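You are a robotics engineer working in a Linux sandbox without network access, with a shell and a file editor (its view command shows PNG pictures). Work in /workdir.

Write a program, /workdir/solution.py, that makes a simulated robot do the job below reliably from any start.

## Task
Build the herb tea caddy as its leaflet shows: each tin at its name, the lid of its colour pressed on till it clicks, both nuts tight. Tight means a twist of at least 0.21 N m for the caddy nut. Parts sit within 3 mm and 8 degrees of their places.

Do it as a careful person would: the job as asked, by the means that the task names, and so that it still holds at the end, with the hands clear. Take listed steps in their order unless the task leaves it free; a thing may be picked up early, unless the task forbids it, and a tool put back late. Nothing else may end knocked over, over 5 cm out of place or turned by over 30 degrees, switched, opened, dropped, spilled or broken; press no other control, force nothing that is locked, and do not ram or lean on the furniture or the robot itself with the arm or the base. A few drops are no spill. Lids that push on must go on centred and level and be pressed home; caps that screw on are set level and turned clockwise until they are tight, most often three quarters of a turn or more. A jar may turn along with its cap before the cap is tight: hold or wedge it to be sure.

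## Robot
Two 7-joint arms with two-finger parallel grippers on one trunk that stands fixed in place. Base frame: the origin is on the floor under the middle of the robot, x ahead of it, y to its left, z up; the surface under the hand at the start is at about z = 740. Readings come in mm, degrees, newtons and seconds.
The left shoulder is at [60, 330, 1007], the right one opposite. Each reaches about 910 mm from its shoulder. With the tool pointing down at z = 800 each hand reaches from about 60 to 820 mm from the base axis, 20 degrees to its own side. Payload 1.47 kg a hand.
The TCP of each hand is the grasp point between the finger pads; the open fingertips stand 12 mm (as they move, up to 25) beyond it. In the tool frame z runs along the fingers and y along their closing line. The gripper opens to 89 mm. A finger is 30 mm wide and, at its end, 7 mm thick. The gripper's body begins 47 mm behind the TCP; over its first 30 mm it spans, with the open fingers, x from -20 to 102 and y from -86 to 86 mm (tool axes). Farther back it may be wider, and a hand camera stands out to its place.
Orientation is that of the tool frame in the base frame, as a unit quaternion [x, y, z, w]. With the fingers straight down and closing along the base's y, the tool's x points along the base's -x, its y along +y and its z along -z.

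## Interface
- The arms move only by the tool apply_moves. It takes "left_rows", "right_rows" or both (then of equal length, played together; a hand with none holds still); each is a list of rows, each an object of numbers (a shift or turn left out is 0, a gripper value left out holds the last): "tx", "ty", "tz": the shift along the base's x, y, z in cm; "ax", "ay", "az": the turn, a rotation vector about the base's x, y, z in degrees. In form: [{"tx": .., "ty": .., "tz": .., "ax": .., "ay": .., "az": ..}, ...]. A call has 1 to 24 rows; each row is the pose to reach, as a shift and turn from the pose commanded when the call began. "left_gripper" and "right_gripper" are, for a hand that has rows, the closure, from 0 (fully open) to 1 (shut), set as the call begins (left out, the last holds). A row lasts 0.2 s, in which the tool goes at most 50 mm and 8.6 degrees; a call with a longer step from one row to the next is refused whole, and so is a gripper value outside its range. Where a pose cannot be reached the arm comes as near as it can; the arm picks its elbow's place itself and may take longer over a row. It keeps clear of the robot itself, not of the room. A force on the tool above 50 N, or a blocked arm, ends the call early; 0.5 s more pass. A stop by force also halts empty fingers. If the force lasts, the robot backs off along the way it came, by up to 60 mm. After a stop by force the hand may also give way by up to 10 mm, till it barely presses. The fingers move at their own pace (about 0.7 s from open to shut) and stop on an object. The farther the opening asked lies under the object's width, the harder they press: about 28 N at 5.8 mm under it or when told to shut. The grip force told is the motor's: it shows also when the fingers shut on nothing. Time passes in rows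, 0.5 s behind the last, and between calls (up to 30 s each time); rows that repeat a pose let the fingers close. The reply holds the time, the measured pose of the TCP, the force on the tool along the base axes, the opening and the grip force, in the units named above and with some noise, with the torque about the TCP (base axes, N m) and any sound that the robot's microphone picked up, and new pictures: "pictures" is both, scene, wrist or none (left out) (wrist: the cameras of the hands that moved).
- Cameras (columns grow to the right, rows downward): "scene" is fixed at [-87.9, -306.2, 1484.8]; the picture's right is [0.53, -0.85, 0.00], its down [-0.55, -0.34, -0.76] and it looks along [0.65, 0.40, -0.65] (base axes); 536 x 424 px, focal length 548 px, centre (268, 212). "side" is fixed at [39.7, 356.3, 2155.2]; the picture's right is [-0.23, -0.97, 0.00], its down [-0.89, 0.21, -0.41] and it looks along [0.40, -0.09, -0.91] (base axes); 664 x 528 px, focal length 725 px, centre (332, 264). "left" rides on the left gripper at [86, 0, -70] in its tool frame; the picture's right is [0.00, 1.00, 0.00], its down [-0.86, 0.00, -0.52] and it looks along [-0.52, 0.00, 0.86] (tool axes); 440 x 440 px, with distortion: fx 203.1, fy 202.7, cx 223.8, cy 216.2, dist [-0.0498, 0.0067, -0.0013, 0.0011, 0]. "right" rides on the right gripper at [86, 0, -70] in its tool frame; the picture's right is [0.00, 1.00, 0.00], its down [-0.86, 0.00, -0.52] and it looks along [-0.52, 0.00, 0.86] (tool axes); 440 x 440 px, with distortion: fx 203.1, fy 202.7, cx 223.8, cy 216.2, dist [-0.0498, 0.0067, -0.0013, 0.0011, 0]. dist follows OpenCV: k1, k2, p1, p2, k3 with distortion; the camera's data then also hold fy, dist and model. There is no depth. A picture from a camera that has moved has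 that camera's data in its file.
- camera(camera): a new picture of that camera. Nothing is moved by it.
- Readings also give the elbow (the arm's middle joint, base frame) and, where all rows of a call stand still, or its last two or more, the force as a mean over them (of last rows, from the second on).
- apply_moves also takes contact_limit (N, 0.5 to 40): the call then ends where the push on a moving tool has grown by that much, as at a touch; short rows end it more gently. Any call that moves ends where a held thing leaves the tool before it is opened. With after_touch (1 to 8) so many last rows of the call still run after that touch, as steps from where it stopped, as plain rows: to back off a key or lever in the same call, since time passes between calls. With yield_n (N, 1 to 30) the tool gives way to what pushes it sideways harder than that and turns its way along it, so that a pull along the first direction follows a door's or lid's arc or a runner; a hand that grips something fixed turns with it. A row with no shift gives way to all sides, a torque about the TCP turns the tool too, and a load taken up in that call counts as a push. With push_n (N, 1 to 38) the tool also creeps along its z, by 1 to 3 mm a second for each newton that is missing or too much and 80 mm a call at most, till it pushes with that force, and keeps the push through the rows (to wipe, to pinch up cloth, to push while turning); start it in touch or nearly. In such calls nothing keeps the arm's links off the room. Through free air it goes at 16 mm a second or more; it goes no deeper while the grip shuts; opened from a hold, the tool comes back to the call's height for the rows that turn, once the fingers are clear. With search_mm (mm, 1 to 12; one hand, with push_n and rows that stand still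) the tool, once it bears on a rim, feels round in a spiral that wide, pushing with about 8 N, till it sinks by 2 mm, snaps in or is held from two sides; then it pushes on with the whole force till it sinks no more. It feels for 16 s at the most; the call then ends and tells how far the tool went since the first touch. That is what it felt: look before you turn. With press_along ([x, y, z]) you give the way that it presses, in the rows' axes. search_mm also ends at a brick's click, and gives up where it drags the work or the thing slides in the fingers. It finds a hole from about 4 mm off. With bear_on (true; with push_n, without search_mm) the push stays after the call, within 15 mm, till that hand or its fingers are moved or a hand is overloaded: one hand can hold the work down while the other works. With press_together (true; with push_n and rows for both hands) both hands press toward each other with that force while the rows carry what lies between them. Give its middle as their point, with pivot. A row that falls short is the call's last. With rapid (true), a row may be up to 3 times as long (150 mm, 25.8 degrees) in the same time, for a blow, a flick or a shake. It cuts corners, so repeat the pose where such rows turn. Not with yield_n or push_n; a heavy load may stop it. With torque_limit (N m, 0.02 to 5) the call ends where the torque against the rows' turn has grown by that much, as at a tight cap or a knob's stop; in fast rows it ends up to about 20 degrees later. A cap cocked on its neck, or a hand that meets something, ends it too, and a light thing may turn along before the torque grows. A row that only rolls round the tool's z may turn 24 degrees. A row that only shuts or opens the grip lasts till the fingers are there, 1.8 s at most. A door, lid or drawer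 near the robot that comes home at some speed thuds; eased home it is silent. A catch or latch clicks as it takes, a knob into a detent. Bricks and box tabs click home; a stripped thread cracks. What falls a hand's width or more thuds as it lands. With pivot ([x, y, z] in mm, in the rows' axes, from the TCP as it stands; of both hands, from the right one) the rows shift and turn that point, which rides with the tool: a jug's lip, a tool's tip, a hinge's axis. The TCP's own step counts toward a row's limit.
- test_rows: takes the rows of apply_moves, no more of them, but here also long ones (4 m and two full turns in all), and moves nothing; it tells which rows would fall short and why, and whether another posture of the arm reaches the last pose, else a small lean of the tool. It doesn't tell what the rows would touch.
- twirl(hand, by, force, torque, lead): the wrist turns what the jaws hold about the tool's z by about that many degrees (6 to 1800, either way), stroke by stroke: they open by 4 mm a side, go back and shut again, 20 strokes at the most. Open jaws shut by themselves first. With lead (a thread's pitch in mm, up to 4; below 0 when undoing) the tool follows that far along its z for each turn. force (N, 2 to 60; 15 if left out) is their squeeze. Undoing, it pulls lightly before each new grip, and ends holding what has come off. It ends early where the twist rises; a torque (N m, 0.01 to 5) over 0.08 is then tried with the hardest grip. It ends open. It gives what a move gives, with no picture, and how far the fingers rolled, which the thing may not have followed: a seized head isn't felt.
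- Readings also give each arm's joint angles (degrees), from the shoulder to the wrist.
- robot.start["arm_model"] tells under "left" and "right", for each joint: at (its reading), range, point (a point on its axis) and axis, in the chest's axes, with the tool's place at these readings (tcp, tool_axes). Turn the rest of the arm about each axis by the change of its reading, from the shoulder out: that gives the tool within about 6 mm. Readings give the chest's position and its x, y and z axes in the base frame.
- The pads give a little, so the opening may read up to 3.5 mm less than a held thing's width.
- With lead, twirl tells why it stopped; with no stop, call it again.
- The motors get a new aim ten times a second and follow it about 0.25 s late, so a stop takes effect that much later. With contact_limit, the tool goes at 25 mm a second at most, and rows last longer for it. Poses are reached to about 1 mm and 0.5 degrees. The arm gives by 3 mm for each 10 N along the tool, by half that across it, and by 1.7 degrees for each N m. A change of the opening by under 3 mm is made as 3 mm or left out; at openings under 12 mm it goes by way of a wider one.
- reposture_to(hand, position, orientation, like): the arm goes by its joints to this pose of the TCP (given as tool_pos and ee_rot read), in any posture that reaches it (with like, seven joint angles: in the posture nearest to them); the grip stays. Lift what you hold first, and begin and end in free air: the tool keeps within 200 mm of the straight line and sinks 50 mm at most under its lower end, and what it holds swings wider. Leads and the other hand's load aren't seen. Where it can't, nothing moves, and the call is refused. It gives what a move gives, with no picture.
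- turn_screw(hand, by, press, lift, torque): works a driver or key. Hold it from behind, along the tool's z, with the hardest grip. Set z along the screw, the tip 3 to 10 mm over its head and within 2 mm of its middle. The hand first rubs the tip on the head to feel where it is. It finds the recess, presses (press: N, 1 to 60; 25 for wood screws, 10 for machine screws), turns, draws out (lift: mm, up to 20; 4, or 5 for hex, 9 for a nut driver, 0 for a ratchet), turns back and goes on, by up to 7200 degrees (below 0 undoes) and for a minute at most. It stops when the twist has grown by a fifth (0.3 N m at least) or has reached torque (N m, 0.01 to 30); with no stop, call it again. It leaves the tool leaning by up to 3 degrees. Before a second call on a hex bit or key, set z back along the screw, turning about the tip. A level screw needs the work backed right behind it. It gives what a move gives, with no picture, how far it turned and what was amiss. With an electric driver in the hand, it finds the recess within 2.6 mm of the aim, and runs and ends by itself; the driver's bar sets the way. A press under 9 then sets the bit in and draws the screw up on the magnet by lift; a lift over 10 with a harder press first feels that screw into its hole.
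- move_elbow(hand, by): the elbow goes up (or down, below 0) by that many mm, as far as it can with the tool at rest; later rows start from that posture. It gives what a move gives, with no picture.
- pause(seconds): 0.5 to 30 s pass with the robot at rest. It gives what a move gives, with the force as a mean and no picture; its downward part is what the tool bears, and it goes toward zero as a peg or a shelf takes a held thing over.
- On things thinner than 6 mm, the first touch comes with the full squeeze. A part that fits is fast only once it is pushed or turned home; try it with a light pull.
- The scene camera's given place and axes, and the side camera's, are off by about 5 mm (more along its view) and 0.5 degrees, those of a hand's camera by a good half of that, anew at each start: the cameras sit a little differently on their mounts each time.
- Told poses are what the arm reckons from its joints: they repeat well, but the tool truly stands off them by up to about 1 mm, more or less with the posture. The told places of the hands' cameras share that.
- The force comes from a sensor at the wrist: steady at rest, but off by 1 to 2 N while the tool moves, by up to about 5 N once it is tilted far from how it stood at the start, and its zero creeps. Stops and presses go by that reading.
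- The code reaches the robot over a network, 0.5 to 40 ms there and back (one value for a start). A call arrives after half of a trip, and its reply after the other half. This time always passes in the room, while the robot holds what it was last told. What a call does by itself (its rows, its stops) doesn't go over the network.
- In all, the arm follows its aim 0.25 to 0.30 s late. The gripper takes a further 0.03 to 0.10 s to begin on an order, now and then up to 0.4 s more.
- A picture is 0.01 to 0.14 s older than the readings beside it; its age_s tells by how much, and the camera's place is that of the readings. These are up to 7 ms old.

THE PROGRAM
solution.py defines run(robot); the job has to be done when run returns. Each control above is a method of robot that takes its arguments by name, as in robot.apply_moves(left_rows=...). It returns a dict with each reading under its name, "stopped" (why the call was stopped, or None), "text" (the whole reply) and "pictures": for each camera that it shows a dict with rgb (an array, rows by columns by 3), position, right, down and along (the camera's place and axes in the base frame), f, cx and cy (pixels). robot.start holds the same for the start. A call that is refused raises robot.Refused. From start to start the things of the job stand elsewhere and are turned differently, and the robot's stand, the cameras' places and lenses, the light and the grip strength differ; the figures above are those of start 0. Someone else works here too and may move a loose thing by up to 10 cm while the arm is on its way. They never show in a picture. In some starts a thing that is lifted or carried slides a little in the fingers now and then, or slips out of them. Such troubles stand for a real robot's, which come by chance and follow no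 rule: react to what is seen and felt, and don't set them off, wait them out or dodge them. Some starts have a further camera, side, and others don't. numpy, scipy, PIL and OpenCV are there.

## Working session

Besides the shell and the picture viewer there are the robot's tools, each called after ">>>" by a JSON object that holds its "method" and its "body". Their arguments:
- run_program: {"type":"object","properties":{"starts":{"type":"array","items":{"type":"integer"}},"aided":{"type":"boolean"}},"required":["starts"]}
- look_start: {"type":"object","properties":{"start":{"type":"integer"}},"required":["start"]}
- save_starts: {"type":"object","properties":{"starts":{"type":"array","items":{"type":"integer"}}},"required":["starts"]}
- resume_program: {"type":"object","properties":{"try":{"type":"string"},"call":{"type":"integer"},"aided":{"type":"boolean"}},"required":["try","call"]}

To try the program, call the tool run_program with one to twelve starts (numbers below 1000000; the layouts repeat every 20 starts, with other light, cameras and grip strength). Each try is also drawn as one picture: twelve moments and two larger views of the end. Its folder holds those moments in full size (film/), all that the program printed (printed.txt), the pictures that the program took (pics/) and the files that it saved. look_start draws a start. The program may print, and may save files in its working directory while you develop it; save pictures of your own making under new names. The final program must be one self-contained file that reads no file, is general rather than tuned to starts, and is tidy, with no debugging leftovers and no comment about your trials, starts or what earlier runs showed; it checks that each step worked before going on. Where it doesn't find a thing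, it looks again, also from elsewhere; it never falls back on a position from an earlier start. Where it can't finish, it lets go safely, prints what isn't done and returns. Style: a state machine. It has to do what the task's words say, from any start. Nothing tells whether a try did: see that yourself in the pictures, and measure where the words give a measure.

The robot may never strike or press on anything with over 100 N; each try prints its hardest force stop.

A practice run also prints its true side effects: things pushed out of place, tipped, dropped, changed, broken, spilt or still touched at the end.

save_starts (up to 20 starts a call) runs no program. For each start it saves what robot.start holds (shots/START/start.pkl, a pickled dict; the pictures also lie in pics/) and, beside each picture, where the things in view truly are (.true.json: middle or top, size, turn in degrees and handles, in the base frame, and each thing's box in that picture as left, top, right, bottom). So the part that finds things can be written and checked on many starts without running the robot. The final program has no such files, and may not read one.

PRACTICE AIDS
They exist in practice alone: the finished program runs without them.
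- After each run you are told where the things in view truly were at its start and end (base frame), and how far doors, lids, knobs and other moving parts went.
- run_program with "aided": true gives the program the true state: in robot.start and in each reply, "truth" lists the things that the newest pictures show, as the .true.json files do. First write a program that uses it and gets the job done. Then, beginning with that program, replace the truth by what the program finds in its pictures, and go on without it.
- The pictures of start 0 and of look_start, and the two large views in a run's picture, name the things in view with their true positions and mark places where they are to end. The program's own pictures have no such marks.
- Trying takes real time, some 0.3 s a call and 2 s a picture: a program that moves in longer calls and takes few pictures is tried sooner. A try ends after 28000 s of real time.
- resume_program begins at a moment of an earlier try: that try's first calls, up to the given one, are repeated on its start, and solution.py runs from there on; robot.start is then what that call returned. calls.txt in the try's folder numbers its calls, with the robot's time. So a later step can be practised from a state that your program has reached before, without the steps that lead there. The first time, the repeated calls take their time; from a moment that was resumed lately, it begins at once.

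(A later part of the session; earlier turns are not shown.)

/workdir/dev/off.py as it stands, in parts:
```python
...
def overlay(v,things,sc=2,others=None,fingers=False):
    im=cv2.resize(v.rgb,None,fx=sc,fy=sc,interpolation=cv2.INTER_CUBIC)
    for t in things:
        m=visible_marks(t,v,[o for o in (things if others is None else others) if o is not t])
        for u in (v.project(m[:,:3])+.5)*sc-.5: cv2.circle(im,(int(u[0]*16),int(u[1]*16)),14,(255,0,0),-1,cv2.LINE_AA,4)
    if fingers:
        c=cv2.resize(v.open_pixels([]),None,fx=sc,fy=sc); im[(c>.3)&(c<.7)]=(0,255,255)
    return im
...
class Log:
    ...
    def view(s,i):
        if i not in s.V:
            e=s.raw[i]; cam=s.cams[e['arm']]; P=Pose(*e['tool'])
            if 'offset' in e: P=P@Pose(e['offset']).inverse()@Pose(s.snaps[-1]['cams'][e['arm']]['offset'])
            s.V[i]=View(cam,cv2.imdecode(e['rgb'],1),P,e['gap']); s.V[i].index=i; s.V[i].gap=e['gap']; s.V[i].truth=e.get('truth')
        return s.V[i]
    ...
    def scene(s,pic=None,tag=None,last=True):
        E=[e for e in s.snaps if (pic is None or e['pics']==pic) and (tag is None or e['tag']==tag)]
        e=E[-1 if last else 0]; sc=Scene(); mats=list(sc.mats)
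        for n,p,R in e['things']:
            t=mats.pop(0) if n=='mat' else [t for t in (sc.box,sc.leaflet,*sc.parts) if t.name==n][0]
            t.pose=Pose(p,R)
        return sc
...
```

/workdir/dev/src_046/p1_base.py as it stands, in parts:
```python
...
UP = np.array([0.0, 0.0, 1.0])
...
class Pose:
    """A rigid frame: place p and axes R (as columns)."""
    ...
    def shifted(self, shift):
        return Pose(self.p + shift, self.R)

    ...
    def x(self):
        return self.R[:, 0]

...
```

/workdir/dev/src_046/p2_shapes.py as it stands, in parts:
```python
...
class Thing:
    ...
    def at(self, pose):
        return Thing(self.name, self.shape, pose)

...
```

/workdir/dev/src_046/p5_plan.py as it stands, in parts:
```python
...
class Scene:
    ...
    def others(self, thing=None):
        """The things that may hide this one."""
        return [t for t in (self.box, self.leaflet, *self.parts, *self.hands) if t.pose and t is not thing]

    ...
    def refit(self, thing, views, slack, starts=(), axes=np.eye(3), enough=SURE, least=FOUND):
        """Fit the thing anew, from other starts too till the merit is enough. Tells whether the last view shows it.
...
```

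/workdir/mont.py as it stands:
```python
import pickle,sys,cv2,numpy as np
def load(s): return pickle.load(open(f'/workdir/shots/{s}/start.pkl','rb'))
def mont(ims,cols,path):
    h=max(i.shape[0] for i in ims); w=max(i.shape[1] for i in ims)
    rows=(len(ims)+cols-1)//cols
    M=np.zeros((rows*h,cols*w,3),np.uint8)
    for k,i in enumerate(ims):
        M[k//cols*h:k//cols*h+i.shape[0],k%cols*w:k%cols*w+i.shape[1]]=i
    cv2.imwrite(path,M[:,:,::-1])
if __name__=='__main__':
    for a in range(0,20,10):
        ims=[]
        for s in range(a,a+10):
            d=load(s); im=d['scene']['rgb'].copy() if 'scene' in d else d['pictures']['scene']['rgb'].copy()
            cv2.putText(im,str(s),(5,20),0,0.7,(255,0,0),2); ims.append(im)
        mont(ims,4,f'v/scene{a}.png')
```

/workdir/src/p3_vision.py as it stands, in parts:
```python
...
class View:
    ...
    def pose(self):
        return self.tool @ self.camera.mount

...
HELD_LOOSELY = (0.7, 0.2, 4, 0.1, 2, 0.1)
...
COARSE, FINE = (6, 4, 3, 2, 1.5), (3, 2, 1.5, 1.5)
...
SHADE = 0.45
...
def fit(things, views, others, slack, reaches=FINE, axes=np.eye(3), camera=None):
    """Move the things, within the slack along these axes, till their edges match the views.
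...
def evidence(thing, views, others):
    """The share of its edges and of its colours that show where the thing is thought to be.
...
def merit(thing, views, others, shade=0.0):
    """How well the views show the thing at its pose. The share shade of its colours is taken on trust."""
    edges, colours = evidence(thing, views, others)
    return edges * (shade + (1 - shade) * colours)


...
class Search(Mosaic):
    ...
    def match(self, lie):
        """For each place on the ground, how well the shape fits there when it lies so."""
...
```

```bash
cd /workdir; awk '/LOCATE: handle/{c++} c>=1' runs/047_start173/printed.txt | grep -av "^      #.* n[0-9][0-9]* .*g88" | head -120 | cut -c1-190
```

```text
  LOCATE: handle  (call 595, pic 130, clock 1034, cpu 129)
    plan handle left tool [776.5 588.8 835.2|-50.7/14.7] tw110 slack16 pitch16 gap38 spot None 0.0s
      #596 l n18 {'left_gripper': 0.57} -> [758.6 583.9 902.8|-50.6/14.8] F[-0.6, 0.3, -0.4] T0.00 g38.1/0 
    refit handle v131(15) ok e0.64 c0.99 d[ 0.3  0.1 -0.3] r[ 0.1 -0.   0. ] -> [782.3 590.2 826.5|131.2/2.0]
    refit handle v131(1) ok e0.63 c0.98 d[ 0.2  0.2 -0. ] r[ 0.   0.  -0.1] -> [782.5 590.4 827.4|131.1/2.0]
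  PICK: handle  (call 597, pic 131, clock 1039, cpu 129)
      #598 l n4  -> [767.1 586.0 874.5|-50.4/14.8] F[-0.6, 0.1, -0.5] T0.01 g38.1/0 
      #599 l n11 {'contact_limit': 4} -> [777.3 588.7 835.9|-51.0/14.8] F[-0.5, 0.0, -0.4] T0.01 g38.1/0 
    refit handle v132(16) ok e0.59 c0.87 d[-0.1 -0.2 -1. ] r[ 0.  -0.1  0.1] -> [782.4 590.3 826.4|131.3/2.0]
    refit handle v132(1) ok e0.62 c0.86 d[ 0. -0. -0.] r[0. 0. 0.] -> [782.4 590.3 827.4|131.3/2.0]
      #601 l n2 {'left_gripper': 1.0} -> [777.1 589.2 836.0|-51.0/14.9] F[-1.1, 0.4, 0.4] T0.00 g18.0/28 
  LIFT: handle  (call 601, pic 132, clock 1045, cpu 129)
      #602 l n2  -> [776.8 589.2 840.0|-51.0/14.7] F[-0.5, -0.3, -1.3] T0.02 g18.0/28 
      #603 l n7  -> [777.2 588.4 895.4|-51.0/14.7] F[-0.4, 0.0, -0.3] T0.01 g0.0/22 stopped in row 6 (left hand): the held thing left the tool; the commanded pose is now the measured one
  !!TROUBLE the handle left the fingers
handle: the handle left the fingers
  RECOVER: handle  (call 603, pic 132, clock 1047, cpu 129)
      #604 l n2 {'left_gripper': 0.91} -> [777.4 588.6 895.4|-51.0/14.8] F[-0.7, 0.0, -0.4] T0.01 g8.1/0 
      #605 l n2  -> [777.4 588.5 895.4|-51.0/14.8] F[-0.8, 0.1, -0.3] T0.00 g8.1/0 
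  SEARCH: handle  (call 605, pic 132, clock 1050, cpu 129)
    refit box v135(3) ok e0.87 c0.60 d[-0.3 -1.6  0. ] r[0. 0. 0.] -> [627.1 192.5 789.7|12.8/0.0]
    find handle e0.82 c0.99 [845.8 663.4 748.9|134.1/96.8] 6s
  LOCATE: handle  (call 611, pic 135, clock 1060, cpu 135)
    plan handle NONE
  DRAG: handle  (call 611, pic 135, clock 1060, cpu 135)
    refit handle v136(4) ok e0.72 c0.99 d[ 0.3  0.1 -0.2] r[ 0.6 -0.1 -0. ] -> [846.1 663.5 748.7|134.0/96.2]
    refit handle v136(1) ok e0.73 c1.00 d[ 0.4 -0.  -0. ] r[-0.   0.  -0.2] -> [846.5 663.4 748.7|133.9/96.2]
      #614 l n2 {'left_gripper': 1.0} -> [786.9 642.0 841.5|23.3/30.2] F[-1.0, -0.1, 0.1] T0.00 g0.0/22 
      #615 l n3  -> [809.3 650.6 802.0|23.1/30.0] F[-0.9, 0.1, 0.0] T-0.01 g0.0/23 
      #616 l n15 {'contact_limit': 2.5} -> [819.1 655.4 782.8|23.3/30.0] F[-0.9, 0.1, 0.2] T-0.01 g0.0/22 stopped in row 11 (left hand): TOUCH
      #617 l n18 {'push_n': 4} -> [757.4 672.2 775.8|23.2/30.9] F[4.5, -0.3, 4.3] T-0.01 g0.0/22 
      #618 l n7  -> [720.4 660.1 829.2|23.1/30.0] F[-0.9, 0.0, -0.3] T0.00 g0.0/23 
  SEARCH: handle  (call 618, pic 136, clock 1082, cpu 136)
    refit box v139(3) FAIL e0.00 c0.00 d[0. 0. 0.] r[0. 0. 0.] -> [627.1 192.5 789.7|12.8/0.0]
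    find handle e0.79 c0.98 [846.8 665.0 748.6|134.1/96.5] 6s
  LOCATE: handle  (call 624, pic 139, clock 1095, cpu 142)
    plan handle NONE
  DRAG: handle  (call 624, pic 139, clock 1095, cpu 142)
    refit handle v140(4) ok e0.66 c0.99 d[ 0.2 -0.  -0.1] r[ 0.1 -0.1  0. ] -> [847.0 665.0 748.4|134.1/96.4]
    refit handle v140(1) ok e0.72 c1.00 d[ 0.6 -0.1  0. ] r[-0.   0.  -0.1] -> [847.6 664.9 748.4|133.9/96.4]
      #627 l n2 {'left_gripper': 1.0} -> [788.6 643.2 841.1|23.4/30.2] F[-0.9, 0.1, 0.0] T-0.02 g0.0/23 
      #628 l n3  -> [809.8 652.1 800.9|23.4/30.2] F[-1.0, 0.1, 0.0] T-0.02 g0.0/22 
      #629 l n15 {'contact_limit': 2.5} -> [819.5 656.5 781.9|23.4/30.2] F[-1.1, 0.0, 0.1] T-0.02 g0.0/23 stopped in row 11 (left hand): TOUCH
      #630 l n13 {'push_n': 4} -> [779.5 668.5 769.6|23.4/30.6] F[0.5, -1.4, 4.2] T-0.01 g0.0/23 
      #631 l n7  -> [745.1 655.3 825.7|23.3/30.1] F[-0.9, 0.1, -0.2] T-0.02 g0.0/22 
  SEARCH: handle  (call 631, pic 140, clock 1116, cpu 142)
    refit box v143(3) ok e0.75 c0.90 d[ 0.3 -1.2  0. ] r[-0.  -0.  -0.1] -> [627.4 191.3 789.7|12.7/0.0]
    find handle e0.74 c0.99 [847.3 666.5 748.9|134.0/97.0] 6s
  LOCATE: handle  (call 637, pic 143, clock 1129, cpu 148)
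    plan handle NONE
  DRAG: handle  (call 637, pic 143, clock 1129, cpu 148)
    refit handle v144(4) ok e0.73 c1.00 d[ 0.2  0.1 -0.4] r[0.1 0.1 0.1] -> [847.5 666.6 748.5|134.0/97.0]
    refit handle v144(1) ok e0.76 c1.00 d[ 0.3  0.1 -0. ] r[ 0. -0.  0.] -> [847.8 666.7 748.5|134.1/97.0]
      #640 l n2 {'left_gripper': 1.0} -> [788.9 639.7 841.4|22.7/30.0] F[-1.1, 0.0, 0.2] T-0.02 g0.0/20 
      #641 l n3  -> [809.5 648.7 802.0|22.7/30.0] F[-1.0, 0.3, 0.2] T-0.03 g0.0/21 
      #642 l n15 {'contact_limit': 2.5} -> [821.9 654.3 781.1|22.7/30.0] F[-1.3, 0.3, 0.4] T-0.04 g0.0/21 stopped in row 12 (left hand): TOUCH
      #643 l n9 {'push_n': 4} -> [798.2 647.8 769.6|22.7/30.1] F[-0.2, 0.3, 2.7] T-0.03 g0.0/20 
      #644 l n7  -> [764.6 633.3 827.9|22.7/30.0] F[-1.0, 0.4, 0.2] T-0.04 g0.0/21 
  SEARCH: handle  (call 644, pic 144, clock 1150, cpu 149)
    refit box v147(3) ok e0.88 c0.79 d[-0.3  1.3 -0. ] r[ 0.  -0.  -0.6] -> [627.1 192.7 789.7|12.1/0.0]
    find handle e0.76 c0.99 [849.4 667.3 748.9|134.0/96.8] 6s
  LOCATE: handle  (call 650, pic 147, clock 1162, cpu 155)
    plan handle NONE
  DRAG: handle  (call 650, pic 147, clock 1162, cpu 155)
    refit handle v148(4) ok e0.68 c1.00 d[ 0.1 -0.1 -0.6] r[-0.2  0.2  0. ] -> [849.5 667.2 748.3|134.1/97.1]
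    refit handle v148(1) ok e0.68 c1.00 d[ 0.  -0.1 -0. ] r[ 0.  -0.   0.1] -> [849.5 667.1 748.3|134.1/97.1]
      #653 l n2 {'left_gripper': 1.0} -> [795.2 635.1 841.4|22.4/30.1] F[-1.1, 0.4, 0.1] T-0.04 g0.0/22 
      #654 l n3  -> [816.4 643.1 801.7|22.4/30.0] F[-1.2, 0.3, -0.1] T-0.05 g0.0/23 
      #655 l n15 {'contact_limit': 2.5} -> [828.0 648.2 780.1|22.4/30.1] F[-1.1, 0.5, 0.2] T-0.05 g0.0/23 stopped in row 12 (left hand): TOUCH
      #656 l n9 {'push_n': 4} -> [815.6 627.7 769.7|22.5/30.3] F[0.2, 1.2, 2.4] T-0.04 g0.0/23 
      #657 l n7  -> [782.9 613.6 827.8|22.5/30.2] F[-1.3, 0.5, 0.0] T-0.06 g0.0/22 
  SEARCH: handle  (call 657, pic 148, clock 1184, cpu 156)
    refit box v151(3) ok e0.88 c0.81 d[-0.   0.2 -0. ] r[ 0.   0.  -0.2] -> [627.1 192.9 789.7|11.8/0.0]
    find handle e0.77 c0.99 [851.1 668.5 748.5|134.1/95.9] 6s
  LOCATE: handle  (call 663, pic 151, clock 1197, cpu 162)
    plan handle NONE
  !!TROUBLE there is no way to take it
handle: there is no way to take it
  RECOVER: handle  (call 663, pic 151, clock 1197, cpu 163)
  SEARCH: handle  (call 664, pic 151, clock 1205, cpu 163)
    refit box v154(3) FAIL e0.00 c0.00 d[0. 0. 0.] r[0. 0. 0.] -> [627.1 192.9 789.7|11.8/0.0]
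    find handle e0.77 c0.98 [850.8 668.3 748.6|134.1/96.7] 6s
  LOCATE: handle  (call 671, pic 154, clock 1221, cpu 169)
    plan handle NONE
  DRAG: handle  (call 671, pic 154, clock 1221, cpu 170)
    refit handle v155(4) ok e0.74 c1.00 d[ 0.  0. -0.] r[-0.1 -0.  -0. ] -> [850.8 668.3 748.5|134.1/96.7]
    refit handle v155(1) ok e0.75 c1.00 d[ 0.1 -0.  -0. ] r[-0.  0. -0.] -> [851.0 668.3 748.5|134.1/96.7]
      #674 l n2 {'left_gripper': 1.0} -> [791.9 642.0 841.0|23.1/29.9] F[-0.8, 0.3, 0.2] T-0.03 g0.0/19 
      #675 l n3  -> [813.3 650.6 801.8|23.1/29.9] F[-0.8, 0.3, 0.4] T-0.04 g0.0/18 
      #676 l n15 {'contact_limit': 2.5} -> [823.8 655.4 780.7|23.1/29.9] F[-1.1, 0.2, 0.2] T-0.04 g0.0/19 stopped in row 12 (left hand): TOUCH
      #677 l n18 {'push_n': 4} -> [759.2 638.2 769.7|23.2/30.6] F[3.7, 1.6, 3.4] T-0.05 g0.0/19 
      #678 l n7  -> [724.6 624.1 825.4|23.1/30.0] F[-0.7, 0.2, 0.3] T-0.04 g0.0/19 
  SEARCH: handle  (call 678, pic 155, clock 1245, cpu 171)
    refit box v158(3) ok e0.75 c0.49 d[-2.1  0.9 -0. ] r[ 0.  -0.  -0.5] -> [624.9 193.8 789.7|11.3/0.0]
    find handle e0.79 c0.98 [852.4 668.8 748.6|134.1/96.0] 6s
  LOCATE: handle  (call 684, pic 158, clock 1257, cpu 177)
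    plan handle NONE
  !!TROUBLE there is no way to take it
handle: there is no way to take it
  RECOVER: handle  (call 684, pic 158, clock 1257, cpu 177)
  SEARCH: handle  (call 685, pic 158, clock 1264, cpu 177)
    refit box v161(3) FAIL e0.00 c0.00 d[0. 0. 0.] r[0. 0. 0.] -> [624.9 193.8 789.7|11.3/0.0]
    find handle e0.79 c0.98 [851.9 668.7 748.7|134.2/96.8] 5s
  LOCATE: handle  (call 692, pic 161, clock 1280, cpu 182)
    plan handle NONE
  !!TROUBLE there is no way to take it
handle: there is no way to take it
  RECOVER: handle  (call 692, pic 161, clock 1280, cpu 183)
  SEARCH: handle  (call 693, pic 161, clock 1287, cpu 183)
    refit box v164(3) FAIL e0.00 c0.00 d[0. 0. 0.] r[0. 0. 0.] -> [624.9 193.8 789.7|11.3/0.0]
    find handle e0.78 c0.98 [852.1 668.9 748.9|134.2/96.8] 6s
  LOCATE: handle  (call 700, pic 164, clock 1302, cpu 189)
    plan handle NONE
  !!TROUBLE there is no way to take it
handle: there is no way to take it
  RECOVER: handle  (call 700, pic 164, clock 1302, cpu 189)
  SEARCH: handle  (call 701, pic 164, clock 1310, cpu 189)
    refit box v167(3) FAIL e0.00 c0.00 d[0. 0. 0.] r[0. 0. 0.] -> [624.9 193.8 789.7|11.3/0.0]
    find handle e0.77 c0.98 [852.0 668.8 748.7|134.2/96.9] 6s
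  LOCATE: handle  (call 708, pic 167, clock 1327, cpu 195)
```

View /workdir/runs/047_start173/film.png

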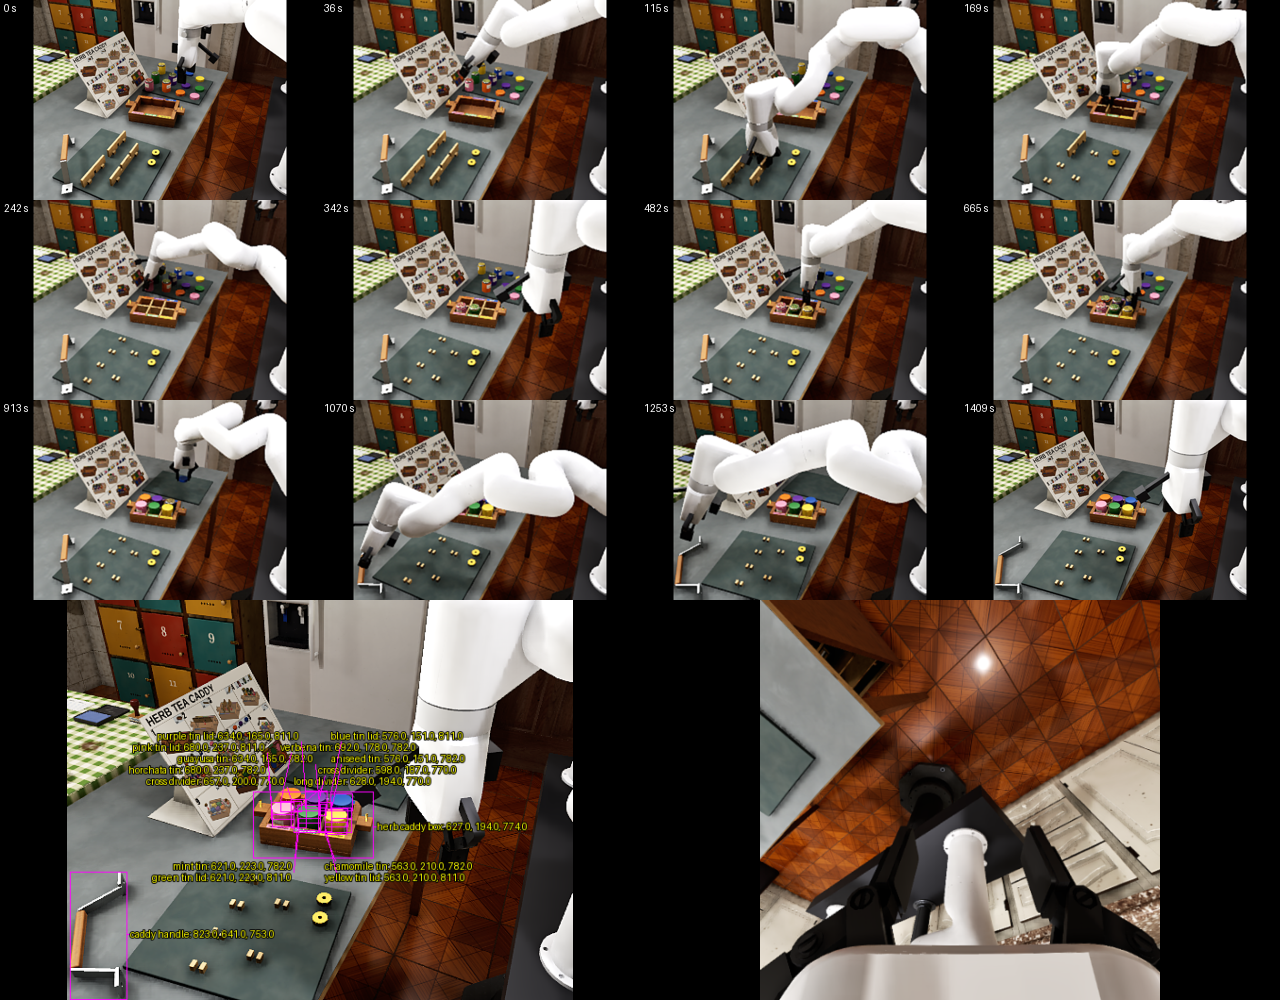

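```bash
cd /workdir; awk '/LOCATE: second cross/{c++} c>=1' runs/047_start168/printed.txt | head -75 | cut -c1-200
```

```text
  LOCATE: second cross divider  (call 75, pic 22, clock 164, cpu 76)
    plan second cross divider left tool [620.0 535.6 800.1|90.1/7.8] tw250 slack110 pitch8 gap28 spot None 0.0s
      #76 l n11 {'left_gripper': 0.68} -> [619.7 545.7 869.2|89.9/7.9] F[-0.2, 0.0, 0.0] T0.00 g27.6/0 
    refit second cross divider v23(15) ok e0.93 c0.99 d[ 0.  -0.1  0.4] r[ 0.3 -0.1  0.2] -> [620.0 532.6 785.8|90.2/0.6]
    refit second cross divider v23(1) ok e0.91 c0.98 d[ 0.  -0.1  0. ] r[-0.  -0.   0.1] -> [620.0 532.5 786.1|90.3/0.6]
  PICK: second cross divider  (call 77, pic 23, clock 168, cpu 76)
      #78 l n4  -> [620.0 540.4 840.1|90.4/7.2] F[0.2, 0.2, 0.2] T-0.02 g27.6/0 
      #79 l n11 {'contact_limit': 4} -> [620.0 534.7 800.5|90.4/7.2] F[0.2, 0.5, -0.2] T-0.01 g27.6/0 
    refit second cross divider v24(16) ok e0.75 c0.91 d[-0.   0.1 -0.4] r[ 0.2 -0.2 -0.1] -> [620.0 532.7 785.7|90.3/0.9]
    refit second cross divider v24(1) ok e0.80 c0.90 d[ 0.1  0.4 -0. ] r[-0.  -0.   0.1] -> [620.2 533.1 786.3|90.4/0.9]
      #81 l n2 {'left_gripper': 1.0} -> [619.9 534.8 800.8|90.4/7.2] F[0.3, 0.3, 0.0] T-0.01 g8.0/28 
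  LIFT: second cross divider  (call 81, pic 24, clock 173, cpu 77)
      #82 l n2  -> [619.7 534.9 806.0|90.4/7.2] F[0.1, -0.1, -0.3] T-0.01 g8.0/28 
      #83 l n7  -> [620.0 535.1 871.5|90.4/7.2] F[0.1, 0.3, -0.3] T-0.01 g8.0/28 
  CARRY: second cross divider  (call 83, pic 24, clock 176, cpu 77)
  AIM: second cross divider  (call 83, pic 24, clock 176, cpu 77)
      #84 l n15  -> [529.5 183.2 863.3|70.2/8.1] F[0.1, 0.2, -0.5] T-0.02 g8.0/27 
    refit second cross divider v25(1) ok e0.64 c0.89 d[-0.2  0.1 -0.1] r[-0.  0. -0.] -> [529.0 181.3 849.3|70.3/0.1]
    refit box v25(1) ok e0.89 c0.85 d[ 0.2 -0.2  0. ] r[ 0. -0.  0.] -> [557.4 171.1 789.7|-19.7/0.0]
  INSERT: second cross divider  (call 85, pic 25, clock 180, cpu 77)
      #86 l n4  -> [529.8 183.4 851.6|70.2/8.1] F[0.1, 0.1, -0.5] T-0.01 g8.0/28 
      #87 l n21 {'contact_limit': 3} -> [530.4 183.8 839.8|70.2/8.1] F[0.3, 0.9, 0.0] T-0.02 g8.0/28 stopped in row 9 (left hand): TOUCH
      #88 l n2 {'push_n': 2} -> [530.2 183.6 840.0|70.2/8.1] F[0.2, 3.0, 2.1] T-0.07 g8.0/28 
      #89 l n7 {'push_n': 2} -> [530.4 183.6 839.9|70.1/8.1] F[-0.2, 2.8, 2.8] T-0.10 g8.0/28 
      #90 l n7 {'push_n': 2} -> [530.4 183.3 840.2|70.6/8.0] F[-0.5, 3.3, 2.7] T-0.10 g8.0/28 
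      #91 l n7 {'push_n': 2} -> [530.5 183.5 840.0|70.3/8.1] F[0.0, 2.1, 1.3] T-0.06 g8.0/28 
      #92 l n7 {'push_n': 2} -> [530.6 183.4 840.0|70.1/8.1] F[-0.8, 2.3, 2.7] T0.09 g8.0/28 
      #93 l n7 {'push_n': 2} -> [531.4 183.6 839.9|70.8/8.1] F[-1.6, 2.0, 2.4] T0.01 g8.0/28 
      #94 l n7 {'push_n': 2} -> [531.1 184.0 837.5|70.3/8.0] F[-2.3, 1.0, 0.8] T-0.01 g8.0/27 
  !!TROUBLE it does not go in
second cross divider: it does not go in
  RECOVER: second cross divider  (call 94, pic 25, clock 197, cpu 77)
      #95 l n3  -> [531.5 183.6 881.1|70.2/8.0] F[0.3, 0.2, -0.6] T-0.02 g8.0/28 
  CARRY: second cross divider  (call 95, pic 25, clock 198, cpu 77)
  AIM: second cross divider  (call 95, pic 25, clock 198, cpu 77)
      #96 l n6  -> [529.7 183.2 863.9|70.3/8.0] F[0.1, 0.0, -0.3] T-0.01 g8.0/28 
    refit second cross divider v26(1) ok e0.68 c0.89 d[ 0.1  0.1 -0. ] r[-0. -0. -0.] -> [529.1 181.4 849.9|70.3/0.2]
    refit box v26(1) ok e0.88 c0.84 d[-0.2  0.1  0. ] r[ 0.  0. -0.] -> [557.2 171.2 789.7|-19.7/0.0]
  INSERT: second cross divider  (call 97, pic 26, clock 200, cpu 77)
      #98 l n4  -> [529.7 182.7 851.9|70.3/8.1] F[-0.1, 0.0, -0.1] T-0.01 g8.0/28 
      #99 l n21 {'contact_limit': 3} -> [529.7 182.9 840.6|70.2/8.1] F[0.1, 0.1, 0.4] T-0.01 g8.0/28 stopped in row 9 (left hand): TOUCH
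      #100 l n2 {'push_n': 2} -> [529.8 183.0 840.5|70.1/8.3] F[-0.1, 0.5, 1.8] T-0.03 g8.0/28 
      #101 l n7 {'push_n': 2} -> [530.2 182.5 840.4|70.2/8.3] F[-1.5, -0.3, 2.5] T-0.01 g8.0/28 
      #102 l n7 {'push_n': 2} -> [530.5 183.7 839.7|70.7/8.1] F[-0.5, 2.3, 2.5] T-0.08 g8.0/28 
      #103 l n7 {'push_n': 2} -> [530.5 183.5 840.0|70.3/7.6] F[-0.4, 2.2, 1.5] T-0.08 g8.0/28 
      #104 l n7 {'push_n': 2} -> [530.7 183.6 839.8|70.2/8.0] F[-1.0, 2.4, 2.9] T0.05 g8.0/27 
      #105 l n7 {'push_n': 2} -> [531.0 183.4 839.7|70.8/8.1] F[-0.6, 2.6, 2.5] T-0.05 g8.0/28 
      #106 l n7 {'push_n': 2} -> [530.5 184.1 836.4|70.2/7.8] F[-2.0, 1.5, 0.9] T0.05 g8.0/28 
      #107 l n13 {'contact_limit': 3} -> [531.0 184.1 831.1|70.1/7.8] F[-0.2, 1.0, -0.9] T0.01 g8.0/28 stopped in row 5 (left hand): TOUCH
      #108 l n2 {'push_n': 2} -> [530.7 184.1 829.3|70.3/7.8] F[-0.2, 0.5, -0.2] T0.00 g8.0/28 
      #109 l n7 {'push_n': 2} -> [530.7 184.0 823.2|70.3/7.8] F[-2.1, 1.9, 0.8] T-0.01 g8.0/27 
      #110 l n6 {'contact_limit': 3} -> [530.7 184.0 817.8|70.3/7.8] F[-0.7, 0.7, -0.2] T0.00 g8.0/28 stopped in row 5 (left hand): TOUCH
  RELEASE: second cross divider  (call 110, pic 26, clock 222, cpu 77)
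      #111 l n2 {'left_gripper': 0.77} -> [531.2 183.2 817.6|70.3/7.8] F[0.2, 0.1, -0.3] T-0.02 g19.6/0 
      #112 l n7  -> [532.5 188.1 852.2|70.3/7.8] F[0.0, 0.3, -0.2] T-0.01 g19.6/0 
  TAMP: second cross divider  (call 112, pic 26, clock 226, cpu 77)
      #113 l n3 {'left_gripper': 1.0} -> [530.1 182.1 838.3|70.2/0.3] F[0.1, 0.0, -0.1] T-0.02 g0.0/23 
      #114 l n2 {'left_gripper': 1.0} -> [530.3 182.1 838.6|70.2/0.3] F[0.2, -0.1, -0.2] T-0.02 g0.0/22 
      #115 l n14 {'contact_limit': 4} -> [530.8 181.8 813.0|70.2/0.3] F[-0.1, 0.1, 0.6] T-0.01 g0.0/22 stopped in row 14 (left hand): TOUCH
      #116 l n7  -> [530.6 181.8 873.2|70.2/0.3] F[0.1, -0.2, -0.4] T-0.01 g0.0/22 
  VERIFY: second cross divider  (call 116, pic 26, clock 233, cpu 77)
      #117 l n2 {'left_gripper': 0.0} -> [530.6 181.8 873.1|70.2/0.3] F[-0.1, 0.1, -0.3] T-0.01 g88.8/0 
    refit box v27(1) ok e0.87 c0.84 d[0.2 0.1 0. ] r[ 0. -0.  0.] -> [557.4 171.2 789.7|-19.7/0.0]
    refit second cross divider v27(1) ok e0.82 c0.94 d[-1.4 -2.1 -0. ] r[0.  0.1 0.2] -> [529.0 180.3 789.2|70.5/0.1]
  CHOOSE: second cross divider  (call 118, pic 27, clock 234, cpu 77)
  LOCATE: pink tin  (call 118, pic 27, clock 234, cpu 77)
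    plan pink tin left tool [689.4 -45.0 816.1|-30.0/7.9] tw181 slack19 pitch8 gap66 spot None 0.1s
      #119 l n16 {'left_gripper': 0.26} -> [681.2 -40.1 885.0|-29.7/8.0] F[-0.1, 0.1, -0.3] T-0.01 g65.6/0 
    refit pink tin v28(15) ok e0.82 c0.76 d[-0. -0. -0.] r[ 0.  -0.1  0. ] -> [691.7 -46.4 809.9|-0.1/0.4]
    refit pink tin v28(1) ok e0.83 c0.75 d[-0.2 -0.  -0. ] r[-0. -0.  0.] -> [691.5 -46.4 809.2|-0.1/0.4]
  PICK: pink tin  (call 120, pic 28, clock 238, cpu 78)
      #121 l n4  -> [684.9 -42.0 855.0|-30.2/8.1] F[-0.1, 0.2, -0.1] T-0.02 g65.6/0 
      #122 l n11 {'contact_limit': 4} -> [688.8 -45.1 815.0|-30.2/8.1] F[0.2, 0.0, -0.1] T-0.01 g65.6/0 
    refit pink tin v29(16) ok e0.68 c0.76 d[0.  0.1 0.8] r[-0.2  0.   0. ] -> [691.5 -46.3 810.0|-0.1/0.6]
    refit pink tin v29(1) ok e0.74 c0.77 d[-0.7  0.4 -0. ] r[-0. -0.  0.] -> [690.8 -45.9 809.2|-0.1/0.6]
```

```bash
cd /workdir; awk '/LOCATE: green tin/{c++} c>=1' runs/047_start170/printed.txt | head -70 | cut -c1-230
```

```text
  LOCATE: green tin  (call 131, pic 34, clock 256, cpu 86)
    plan green tin left tool [733.1 -54.4 795.8|-30.1/15.8] tw180 slack9 pitch16 gap66 spot [700.1 366.7 800.0|180.0/0.0] 3.2s
      #132 l n8 {'left_gripper': 0.26} -> [716.8 -45.6 863.6|-30.0/15.9] F[-0.2, 0.0, 0.6] T0.02 g65.5/0 
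    refit green tin v35(15) ok e0.70 c0.85 d[-0.3  0.1  0.2] r[-0.3  0.1  0. ] -> [736.4 -56.5 809.5|-0.0/0.2]
    refit green tin v35(1) ok e0.77 c0.88 d[-0.5 -0.2 -0. ] r[ 0. -0. -0.] -> [735.9 -56.7 809.1|-0.0/0.2]
  PICK: green tin  (call 133, pic 35, clock 261, cpu 89)
      #134 l n4  -> [722.7 -49.1 834.0|-30.0/15.8] F[-0.4, 0.1, 0.3] T0.02 g65.5/0 
      #135 l n11 {'contact_limit': 4} -> [731.9 -54.6 795.5|-30.1/15.7] F[-0.3, 0.1, 0.3] T0.02 g65.5/0 
    refit green tin v36(16) ok e0.61 c0.66 d[0.2 0.3 0.7] r[-0.2 -0.   0. ] -> [736.1 -56.4 809.8|0.0/0.0]
    refit green tin v36(1) ok e0.74 c0.73 d[-0.8  0.2  0. ] r[ 0.  0. -0.] -> [735.3 -56.3 809.0|0.0/0.0]
      #137 l n2 {'left_gripper': 1.0} -> [732.0 -54.3 795.8|-30.0/15.9] F[-0.5, 0.0, 0.4] T0.03 g45.6/28 
  LIFT: green tin  (call 137, pic 36, clock 268, cpu 89)
      #138 l n2  -> [732.0 -54.4 801.0|-30.0/15.8] F[-0.2, 0.1, -0.4] T0.01 g45.6/28 
      #139 l n7  -> [732.5 -54.6 865.7|-30.0/15.8] F[-0.1, -0.1, -0.2] T0.02 g45.6/28 
  CARRY: green tin  (call 139, pic 36, clock 271, cpu 89)
  AIM: green tin  (call 139, pic 36, clock 271, cpu 89)
      #140 l n16  -> [695.9 366.9 856.4|0.1/15.7] F[-0.1, 0.5, -0.1] T-0.01 g42.0/26 
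    refit green tin v37(1) ok e0.27 c0.56 d[-0.  -0.  -0.9] r[0.  0.3 0. ] -> [699.4 366.9 870.7|-179.9/0.3]
  SET_DOWN: green tin  (call 141, pic 37, clock 274, cpu 89)
      #142 l n3  -> [698.2 366.6 816.3|0.1/16.1] F[-1.9, -0.4, 7.6] T0.05 g42.0/27 
      #143 l n2  -> [698.4 366.8 816.3|-0.3/16.0] F[-3.7, -0.5, 14.1] T0.05 g42.0/27 
      #144 l n2  -> [698.4 366.6 816.2|-0.1/15.9] F[-3.8, -1.0, 20.1] T0.07 g42.0/26 
  !!TROUBLE the left arm fell short
green tin: the left arm fell short
  RECOVER: green tin  (call 144, pic 37, clock 278, cpu 89)
      #145 l n3  -> [692.9 366.7 859.2|-0.1/14.3] F[-0.1, 0.2, -0.2] T0.01 g42.0/26 
      #146 l n2  -> [698.3 366.4 875.8|-0.2/15.9] F[-0.2, 0.3, 0.0] T0.02 g42.0/26 
  CARRY: green tin  (call 146, pic 37, clock 280, cpu 89)
  AIM: green tin  (call 146, pic 37, clock 280, cpu 89)
  SET_ASIDE: green tin  (call 146, pic 37, clock 280, cpu 90)
  AIM: green tin  (call 146, pic 37, clock 280, cpu 90)
      #147 l n15  -> [299.8 520.0 1059.5|38.4/0.2] F[-0.1, -0.2, -0.6] T0.01 g41.2/24 
      #148 l n0 {'hand': 'left', 'by': 300} -> [300.0 519.8 1059.6|38.3/0.1] F[0.2, 0.1, -0.5] T0.02 g41.2/24 left hand out of reach, approached as far as the arm can: row 1
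      #149 l n0 {'hand': 'left', 'position': [580.0, 330.1, 1007.1], 'like': [0, 20, 0, 95, 0, 65, 0], 'orientation': [1.0, -6.123233995736766e-17, 0.0, 0.0]} -> [580.2 331.0 1007.6|0.1/0.1] F[-0.1, 0.1, -0.3] T0.01 g41.2/24  J[  
      #150 l n8  -> [696.8 365.9 856.1|0.0/15.5] F[-0.2, 0.1, 0.0] T0.00 g41.2/24 
    refit green tin v38(1) ok e0.29 c0.59 d[ 0.2 -0.1 -0.4] r[0.  0.7 0. ] -> [700.5 366.0 870.9|180.0/0.8]
  SET_DOWN: green tin  (call 151, pic 38, clock 290, cpu 90)
      #152 l n3  -> [699.8 366.3 818.7|0.0/15.5] F[1.1, 0.4, 8.7] T0.02 g41.2/24 
      #153 l n2  -> [700.0 366.3 818.5|0.0/15.7] F[2.8, -0.3, 16.7] T0.07 g41.2/24 
      #154 l n2  -> [699.8 366.1 817.3|0.0/15.5] F[4.2, -0.2, 24.7] T0.03 g41.2/25 
  !!TROUBLE the left arm fell short
green tin: the left arm fell short
  RECOVER: green tin  (call 154, pic 38, clock 293, cpu 90)
      #155 l n2 {'left_gripper': 0.45} -> [700.3 366.3 816.9|0.0/15.4] F[0.0, 0.1, 0.2] T0.02 g49.1/0 
      #156 l n3  -> [670.6 366.5 860.2|-0.0/12.9] F[0.1, -0.1, 0.1] T0.02 g49.1/0 
      #157 l n2  -> [681.1 366.5 883.4|0.2/15.5] F[0.1, 0.0, 0.4] T0.02 g49.1/0 
  SEARCH: green tin  (call 157, pic 38, clock 297, cpu 90)
      #158 l n13  -> [299.5 519.3 1059.5|38.2/0.2] F[-0.5, -0.1, 0.5] T0.02 g49.1/0 
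      #159 l n0 {'hand': 'left', 'by': 300} -> [299.7 519.8 1059.6|38.2/0.1] F[0.1, 0.0, 0.0] T0.02 g49.1/0 left hand out of reach, approached as far as the arm can: row 1
      #160 l n0 {'hand': 'left', 'position': [580.0, 330.1, 1007.1], 'like': [0, 20, 0, 95, 0, 65, 0], 'orientation': [1.0, -6.123233995736766e-17, 0.0, 0.0]} -> [580.8 329.3 1007.0|-0.1/0.1] F[0.0, 0.3, 0.3] T0.02 g49.1/0  J[  4.
      #161 l n17 {'left_gripper': 0.0} -> [689.3 318.6 960.5|-106.6/0.2] F[0.2, 0.3, 0.1] T0.03 g88.8/0 
      #163 l n17 {'left_gripper': 0.0} -> [725.3 367.9 965.3|3.4/8.2] F[-0.1, 0.2, 0.2] T0.01 g88.8/0 
      #165 l n17 {'left_gripper': 0.0} -> [684.1 412.6 960.1|113.3/0.2] F[0.0, 0.0, 0.0] T0.03 g88.8/0 
    refit box v41(3) ok e0.89 c0.74 d[ 0.5 -0.1 -0. ] r[-0.  -0.   0.1] -> [630.7 233.1 789.7|-26.7/0.0]
    find green tin e0.78 c0.71 [705.2 366.1 800.1|-8.8/0.8] 36s
  LOCATE: green tin  (call 166, pic 41, clock 315, cpu 126)
    plan green tin left tool [705.2 366.0 804.3|6.2/0.8] tw183 slack73 pitch0 gap66 spot None 0.1s
      #167 l n17 {'left_gripper': 0.26} -> [704.7 365.2 874.8|6.1/1.1] F[0.2, 0.2, -0.1] T0.03 g65.9/0 
    refit green tin v42(4) ok e0.77 c0.69 d[-0.3  0.   0. ] r[-0.4 -0.  -0. ] -> [704.9 366.1 800.1|-8.8/0.4]
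    refit green tin v42(1) ok e0.79 c0.76 d[-0.5 -0.2 -0. ] r[0. 0. 0.] -> [704.4 365.9 800.2|-8.8/0.4]
    flip? green tin as is e0.72 c0.70 flipped e0.54 c0.53 
  PICK: green tin  (call 168, pic 42, clock 349, cpu 126)
      #169 l n4  -> [703.7 366.4 844.4|6.2/0.4] F[-0.1, 0.4, 0.1] T0.03 g65.9/0 
      #170 l n11 {'contact_limit': 4} -> [704.2 366.2 804.4|6.2/0.4] F[0.0, 0.4, 0.1] T0.03 g65.9/0 
    refit green tin v43(5) ok e0.71 c0.79 d[0.2 0.3 0.1] r[-0.2  0.3  0. ] -> [704.7 366.2 800.3|-8.8/0.2]
    refit green tin v43(1) ok e0.77 c0.83 d[-0.6 -0.  -0. ] r[-0.  0.  0.] -> [704.1 366.2 800.1|-8.8/0.2]
      #172 l n2 {'left_gripper': 1.0} -> [704.2 366.3 804.7|6.2/0.4] F[0.2, 0.5, 0.0] T0.03 g45.1/28 
  LIFT: green tin  (call 172, pic 43, clock 354, cpu 126)
      #173 l n2  -> [704.2 366.3 809.6|6.2/0.4] F[0.0, 0.5, -0.6] T0.02 g45.1/28 
      #174 l n7  -> [704.7 366.4 874.2|6.2/0.4] F[0.0, 0.2, 0.0] T0.02 g45.1/28 
```

```bash
cd /workdir; cat > dev/ins.py <<'E'
import sys,re,glob,collections
R=collections.defaultdict(list)
for f in sorted(sum((glob.glob('/workdir/runs/%s*/printed.txt'%a) for a in sys.argv[1:]),[])):
    cur=None
    for l in open(f,errors='ignore'):
        if l.startswith('  INSERT'): cur=''; name=l.split(':')[1].split('(')[0].strip()
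        elif cur is not None and re.match(r'  [A-Z_]+:|  !!',l):
            k=name.split()[-1] if 'divider' not in name else name.replace('first ','').replace('second ','')
            R[k].append(f.split('/')[-2][9:]+':'+re.sub(r'(s+)',lambda m:str(len(m.group(1))),cur)+('!' if '!!' in l else '')); cur=None
        elif cur is not None and 'contact_limit' in l: cur+='f'
        elif cur is not None and 'push_n' in l and ' n7 ' in l or cur is not None and 'search_mm' in l: cur+='s'
for k,v in R.items(): print(k,len(v),'clean',sum(x.endswith(':f') for x in v),' '.join(x for x in v if not x.endswith(':f')))
E
python dev/ins.py 043 046 047
```

```text
long divider 28 clean 1 148:ff 150:ff 151:ff 152:ff 153:ff 154:ff 155:ff 156:ff 157:ff 158:ff 159:ff 160:ff 161:f1f 162:ff 163:f1f 164:ff 165:f1f 166:f1f 167:ff 168:ff 169:ff 170:ff 171:ff 172:ff 173:ff 174:f1f 175:ff
cross divider 57 clean 35 149:f1f 150:f1f 151:f1f 153:f1f 155:f1f 162:f1f 163:f1f 164:f1f 164:f1f 165:f1f 166:f1f 166:f1f 167:f1f 168:f6! 168:f6f1f 169:f2f1f1f 169:f1f 170:f1f 171:f1f 171:f1f 173:f1f 173:f1f1f
tin 161 clean 0 148:ff 148:ff 148:ff 148:ff 148:ff 148:ff 149:ff 149:ff 149:ff 149:ff 149:ff 149:ff 151:ff 151:ff 151:ff 151:ff 151:ff 151:ff 152:ff 152:ff 152:ff 152:ff 153:ff 153:ff 153:ff 153:ff 153:ff 153:ff 154:ff 154:ff 154:ff 154:ff 154:ff 154:ff 155:ff 155:ff 155:ff 155:f6! 155:f6! 155:ff 155:ff 155:ff 156:ff 156:ff 156:ff 156:ff 156:ff 156:ff 157:ff 157:ff 157:ff 157:ff 157:ff 157:ff 158:ff 158:ff 158:ff 158:ff 158:ff 158:ff 159:ff 159:ff 159:ff 159:ff 159:ff 159:ff 160:ff 160:ff 160:ff 160:ff 160:ff 160:ff 161:ff 161:ff 161:ff 161:ff 161:ff 161:ff 162:ff 162:ff 162:ff 162:ff 162:ff 162:ff 163:ff 163:ff 163:ff 163:ff 163:ff 163:ff 164:ff 164:ff 164:ff 164:ff 164:ff 164:ff 165:ff 165:ff 165:ff 165:ff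 165:ff 165:ff 166:ff 166:ff 166:ff 166:ff 166:ff 166:ff 167:ff 167:ff 167:ff 167:ff 167:ff 167:ff 168:ff 168:ff 168:ff 168:ff 168:ff 168:ff 169:ff 169:ff 169:ff 169:ff 169:ff 169:ff 170:ff 170:ff 170:ff 170:ff 170:ff 170:ff 171:ff 171:ff 171:ff 171:ff 171:ff 172:ff 172:ff 172:ff 172:ff 172:ff 172:ff 173:ff 173:ff 173:ff 173:ff 173:ff 173:ff 174:ff 174:ff 174:ff 174:ff 174:ff 174:ff 175:ff 175:ff 175:ff 175:ff 175:ff 175:ff
lid 145 clean 136 151:f1f 154:f1f 160:f1f 164:f1f 164:f1f 165:f1f 165:f1f 169:f1f 175:f1f
handle 22 clean 21 166:f1f
nut 44 clean 28 148:f1f 149:ff 151:f1f 155:ff 157:f1f 158:ff 160:ff 162:ff 163:ff 163:f1f 164:f1f 165:ff 166:ff 168:f1f 170:ff 174:ff
```

```bash
cd /workdir; export OMP_NUM_THREADS=1 OPENBLAS_NUM_THREADS=1; cat > /tmp/c.py <<'E'
exec(open('/workdir/dev/off.py').read())
L=Log('047_start170'); ims=[]
for i in (37,38):
    v=L.view(i); sc=L.scene(pic=i,last=False); part=[p for p in sc.parts if p.name=='green tin'][0]
    h=L.raw[i]['held']; P=v.tool@Pose(h[1],h[2])
    for d in range(0,31,3):
        t=part.at(P.shifted(-UP*d)); fit([t],[v],sc.others(part),HELD_LOOSELY,COARSE,v.tool.R)
        print(i,d,(t.pose.p-P.p),'e%.2f c%.2f'%evidence(t,[v],sc.others(part)),'%.2f'%merit(t,[v],sc.others(part),SHADE))
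    part.pose=P; sc.refit(part,[v],HELD_LOOSELY,[P.shifted(-UP*d) for d in range(3,31,3)],v.tool.R,enough=1.0)
    ims.append(overlay(v,[part],1.5,sc.others(part)))
mont(ims,2,'/tmp/a.png')
E
python /tmp/c.py
```

```text
37 0 [-0.2  0.   0.8] e0.27 c0.56 0.21
37 3 [-0.2  0.  -2.5] e0.25 c0.57 0.19
37 6 [-0.1  0.  -5.4] e0.26 c0.57 0.20
37 9 [  0.5   0.  -10.9] e0.19 c0.57 0.15
37 12 [  1.   -0.  -16.1] e0.33 c0.64 0.26
37 15 [  0.5   0.  -17.8] e0.37 c0.67 0.30
37 18 [  0.1   0.  -19.3] e0.38 c0.69 0.32
37 21 [ -0.4   0.  -20.6] e0.42 c0.69 0.35
37 24 [  0.7  -0.1 -29.9] e0.59 c0.67 0.49
37 27 [  0.4  -0.  -30.5] e0.66 c0.71 0.55
37 30 [  0.1  -0.1 -31.2] e0.75 c0.75 0.65
38 0 [0.1 0.1 0.5] e0.29 c0.59 0.22
38 3 [ 0.1  0.1 -3. ] e0.23 c0.56 0.18
38 6 [-0.4  0.  -4.4] e0.21 c0.57 0.16
38 9 [  0.6   0.  -10.3] e0.23 c0.60 0.18
38 12 [  1.   -0.1 -15.1] e0.26 c0.63 0.21
38 15 [  0.9  -0.1 -17.7] e0.30 c0.67 0.25
38 18 [  0.4  -0.1 -19.4] e0.30 c0.73 0.26
38 21 [ -0.   -0.  -20.8] e0.27 c0.76 0.23
38 24 [  1.5  -0.1 -29. ] e0.32 c0.75 0.27
38 27 [  1.    0.1 -32. ] e0.75 c0.68 0.62
38 30 [  0.7   0.1 -32.7] e0.79 c0.70 0.66
```

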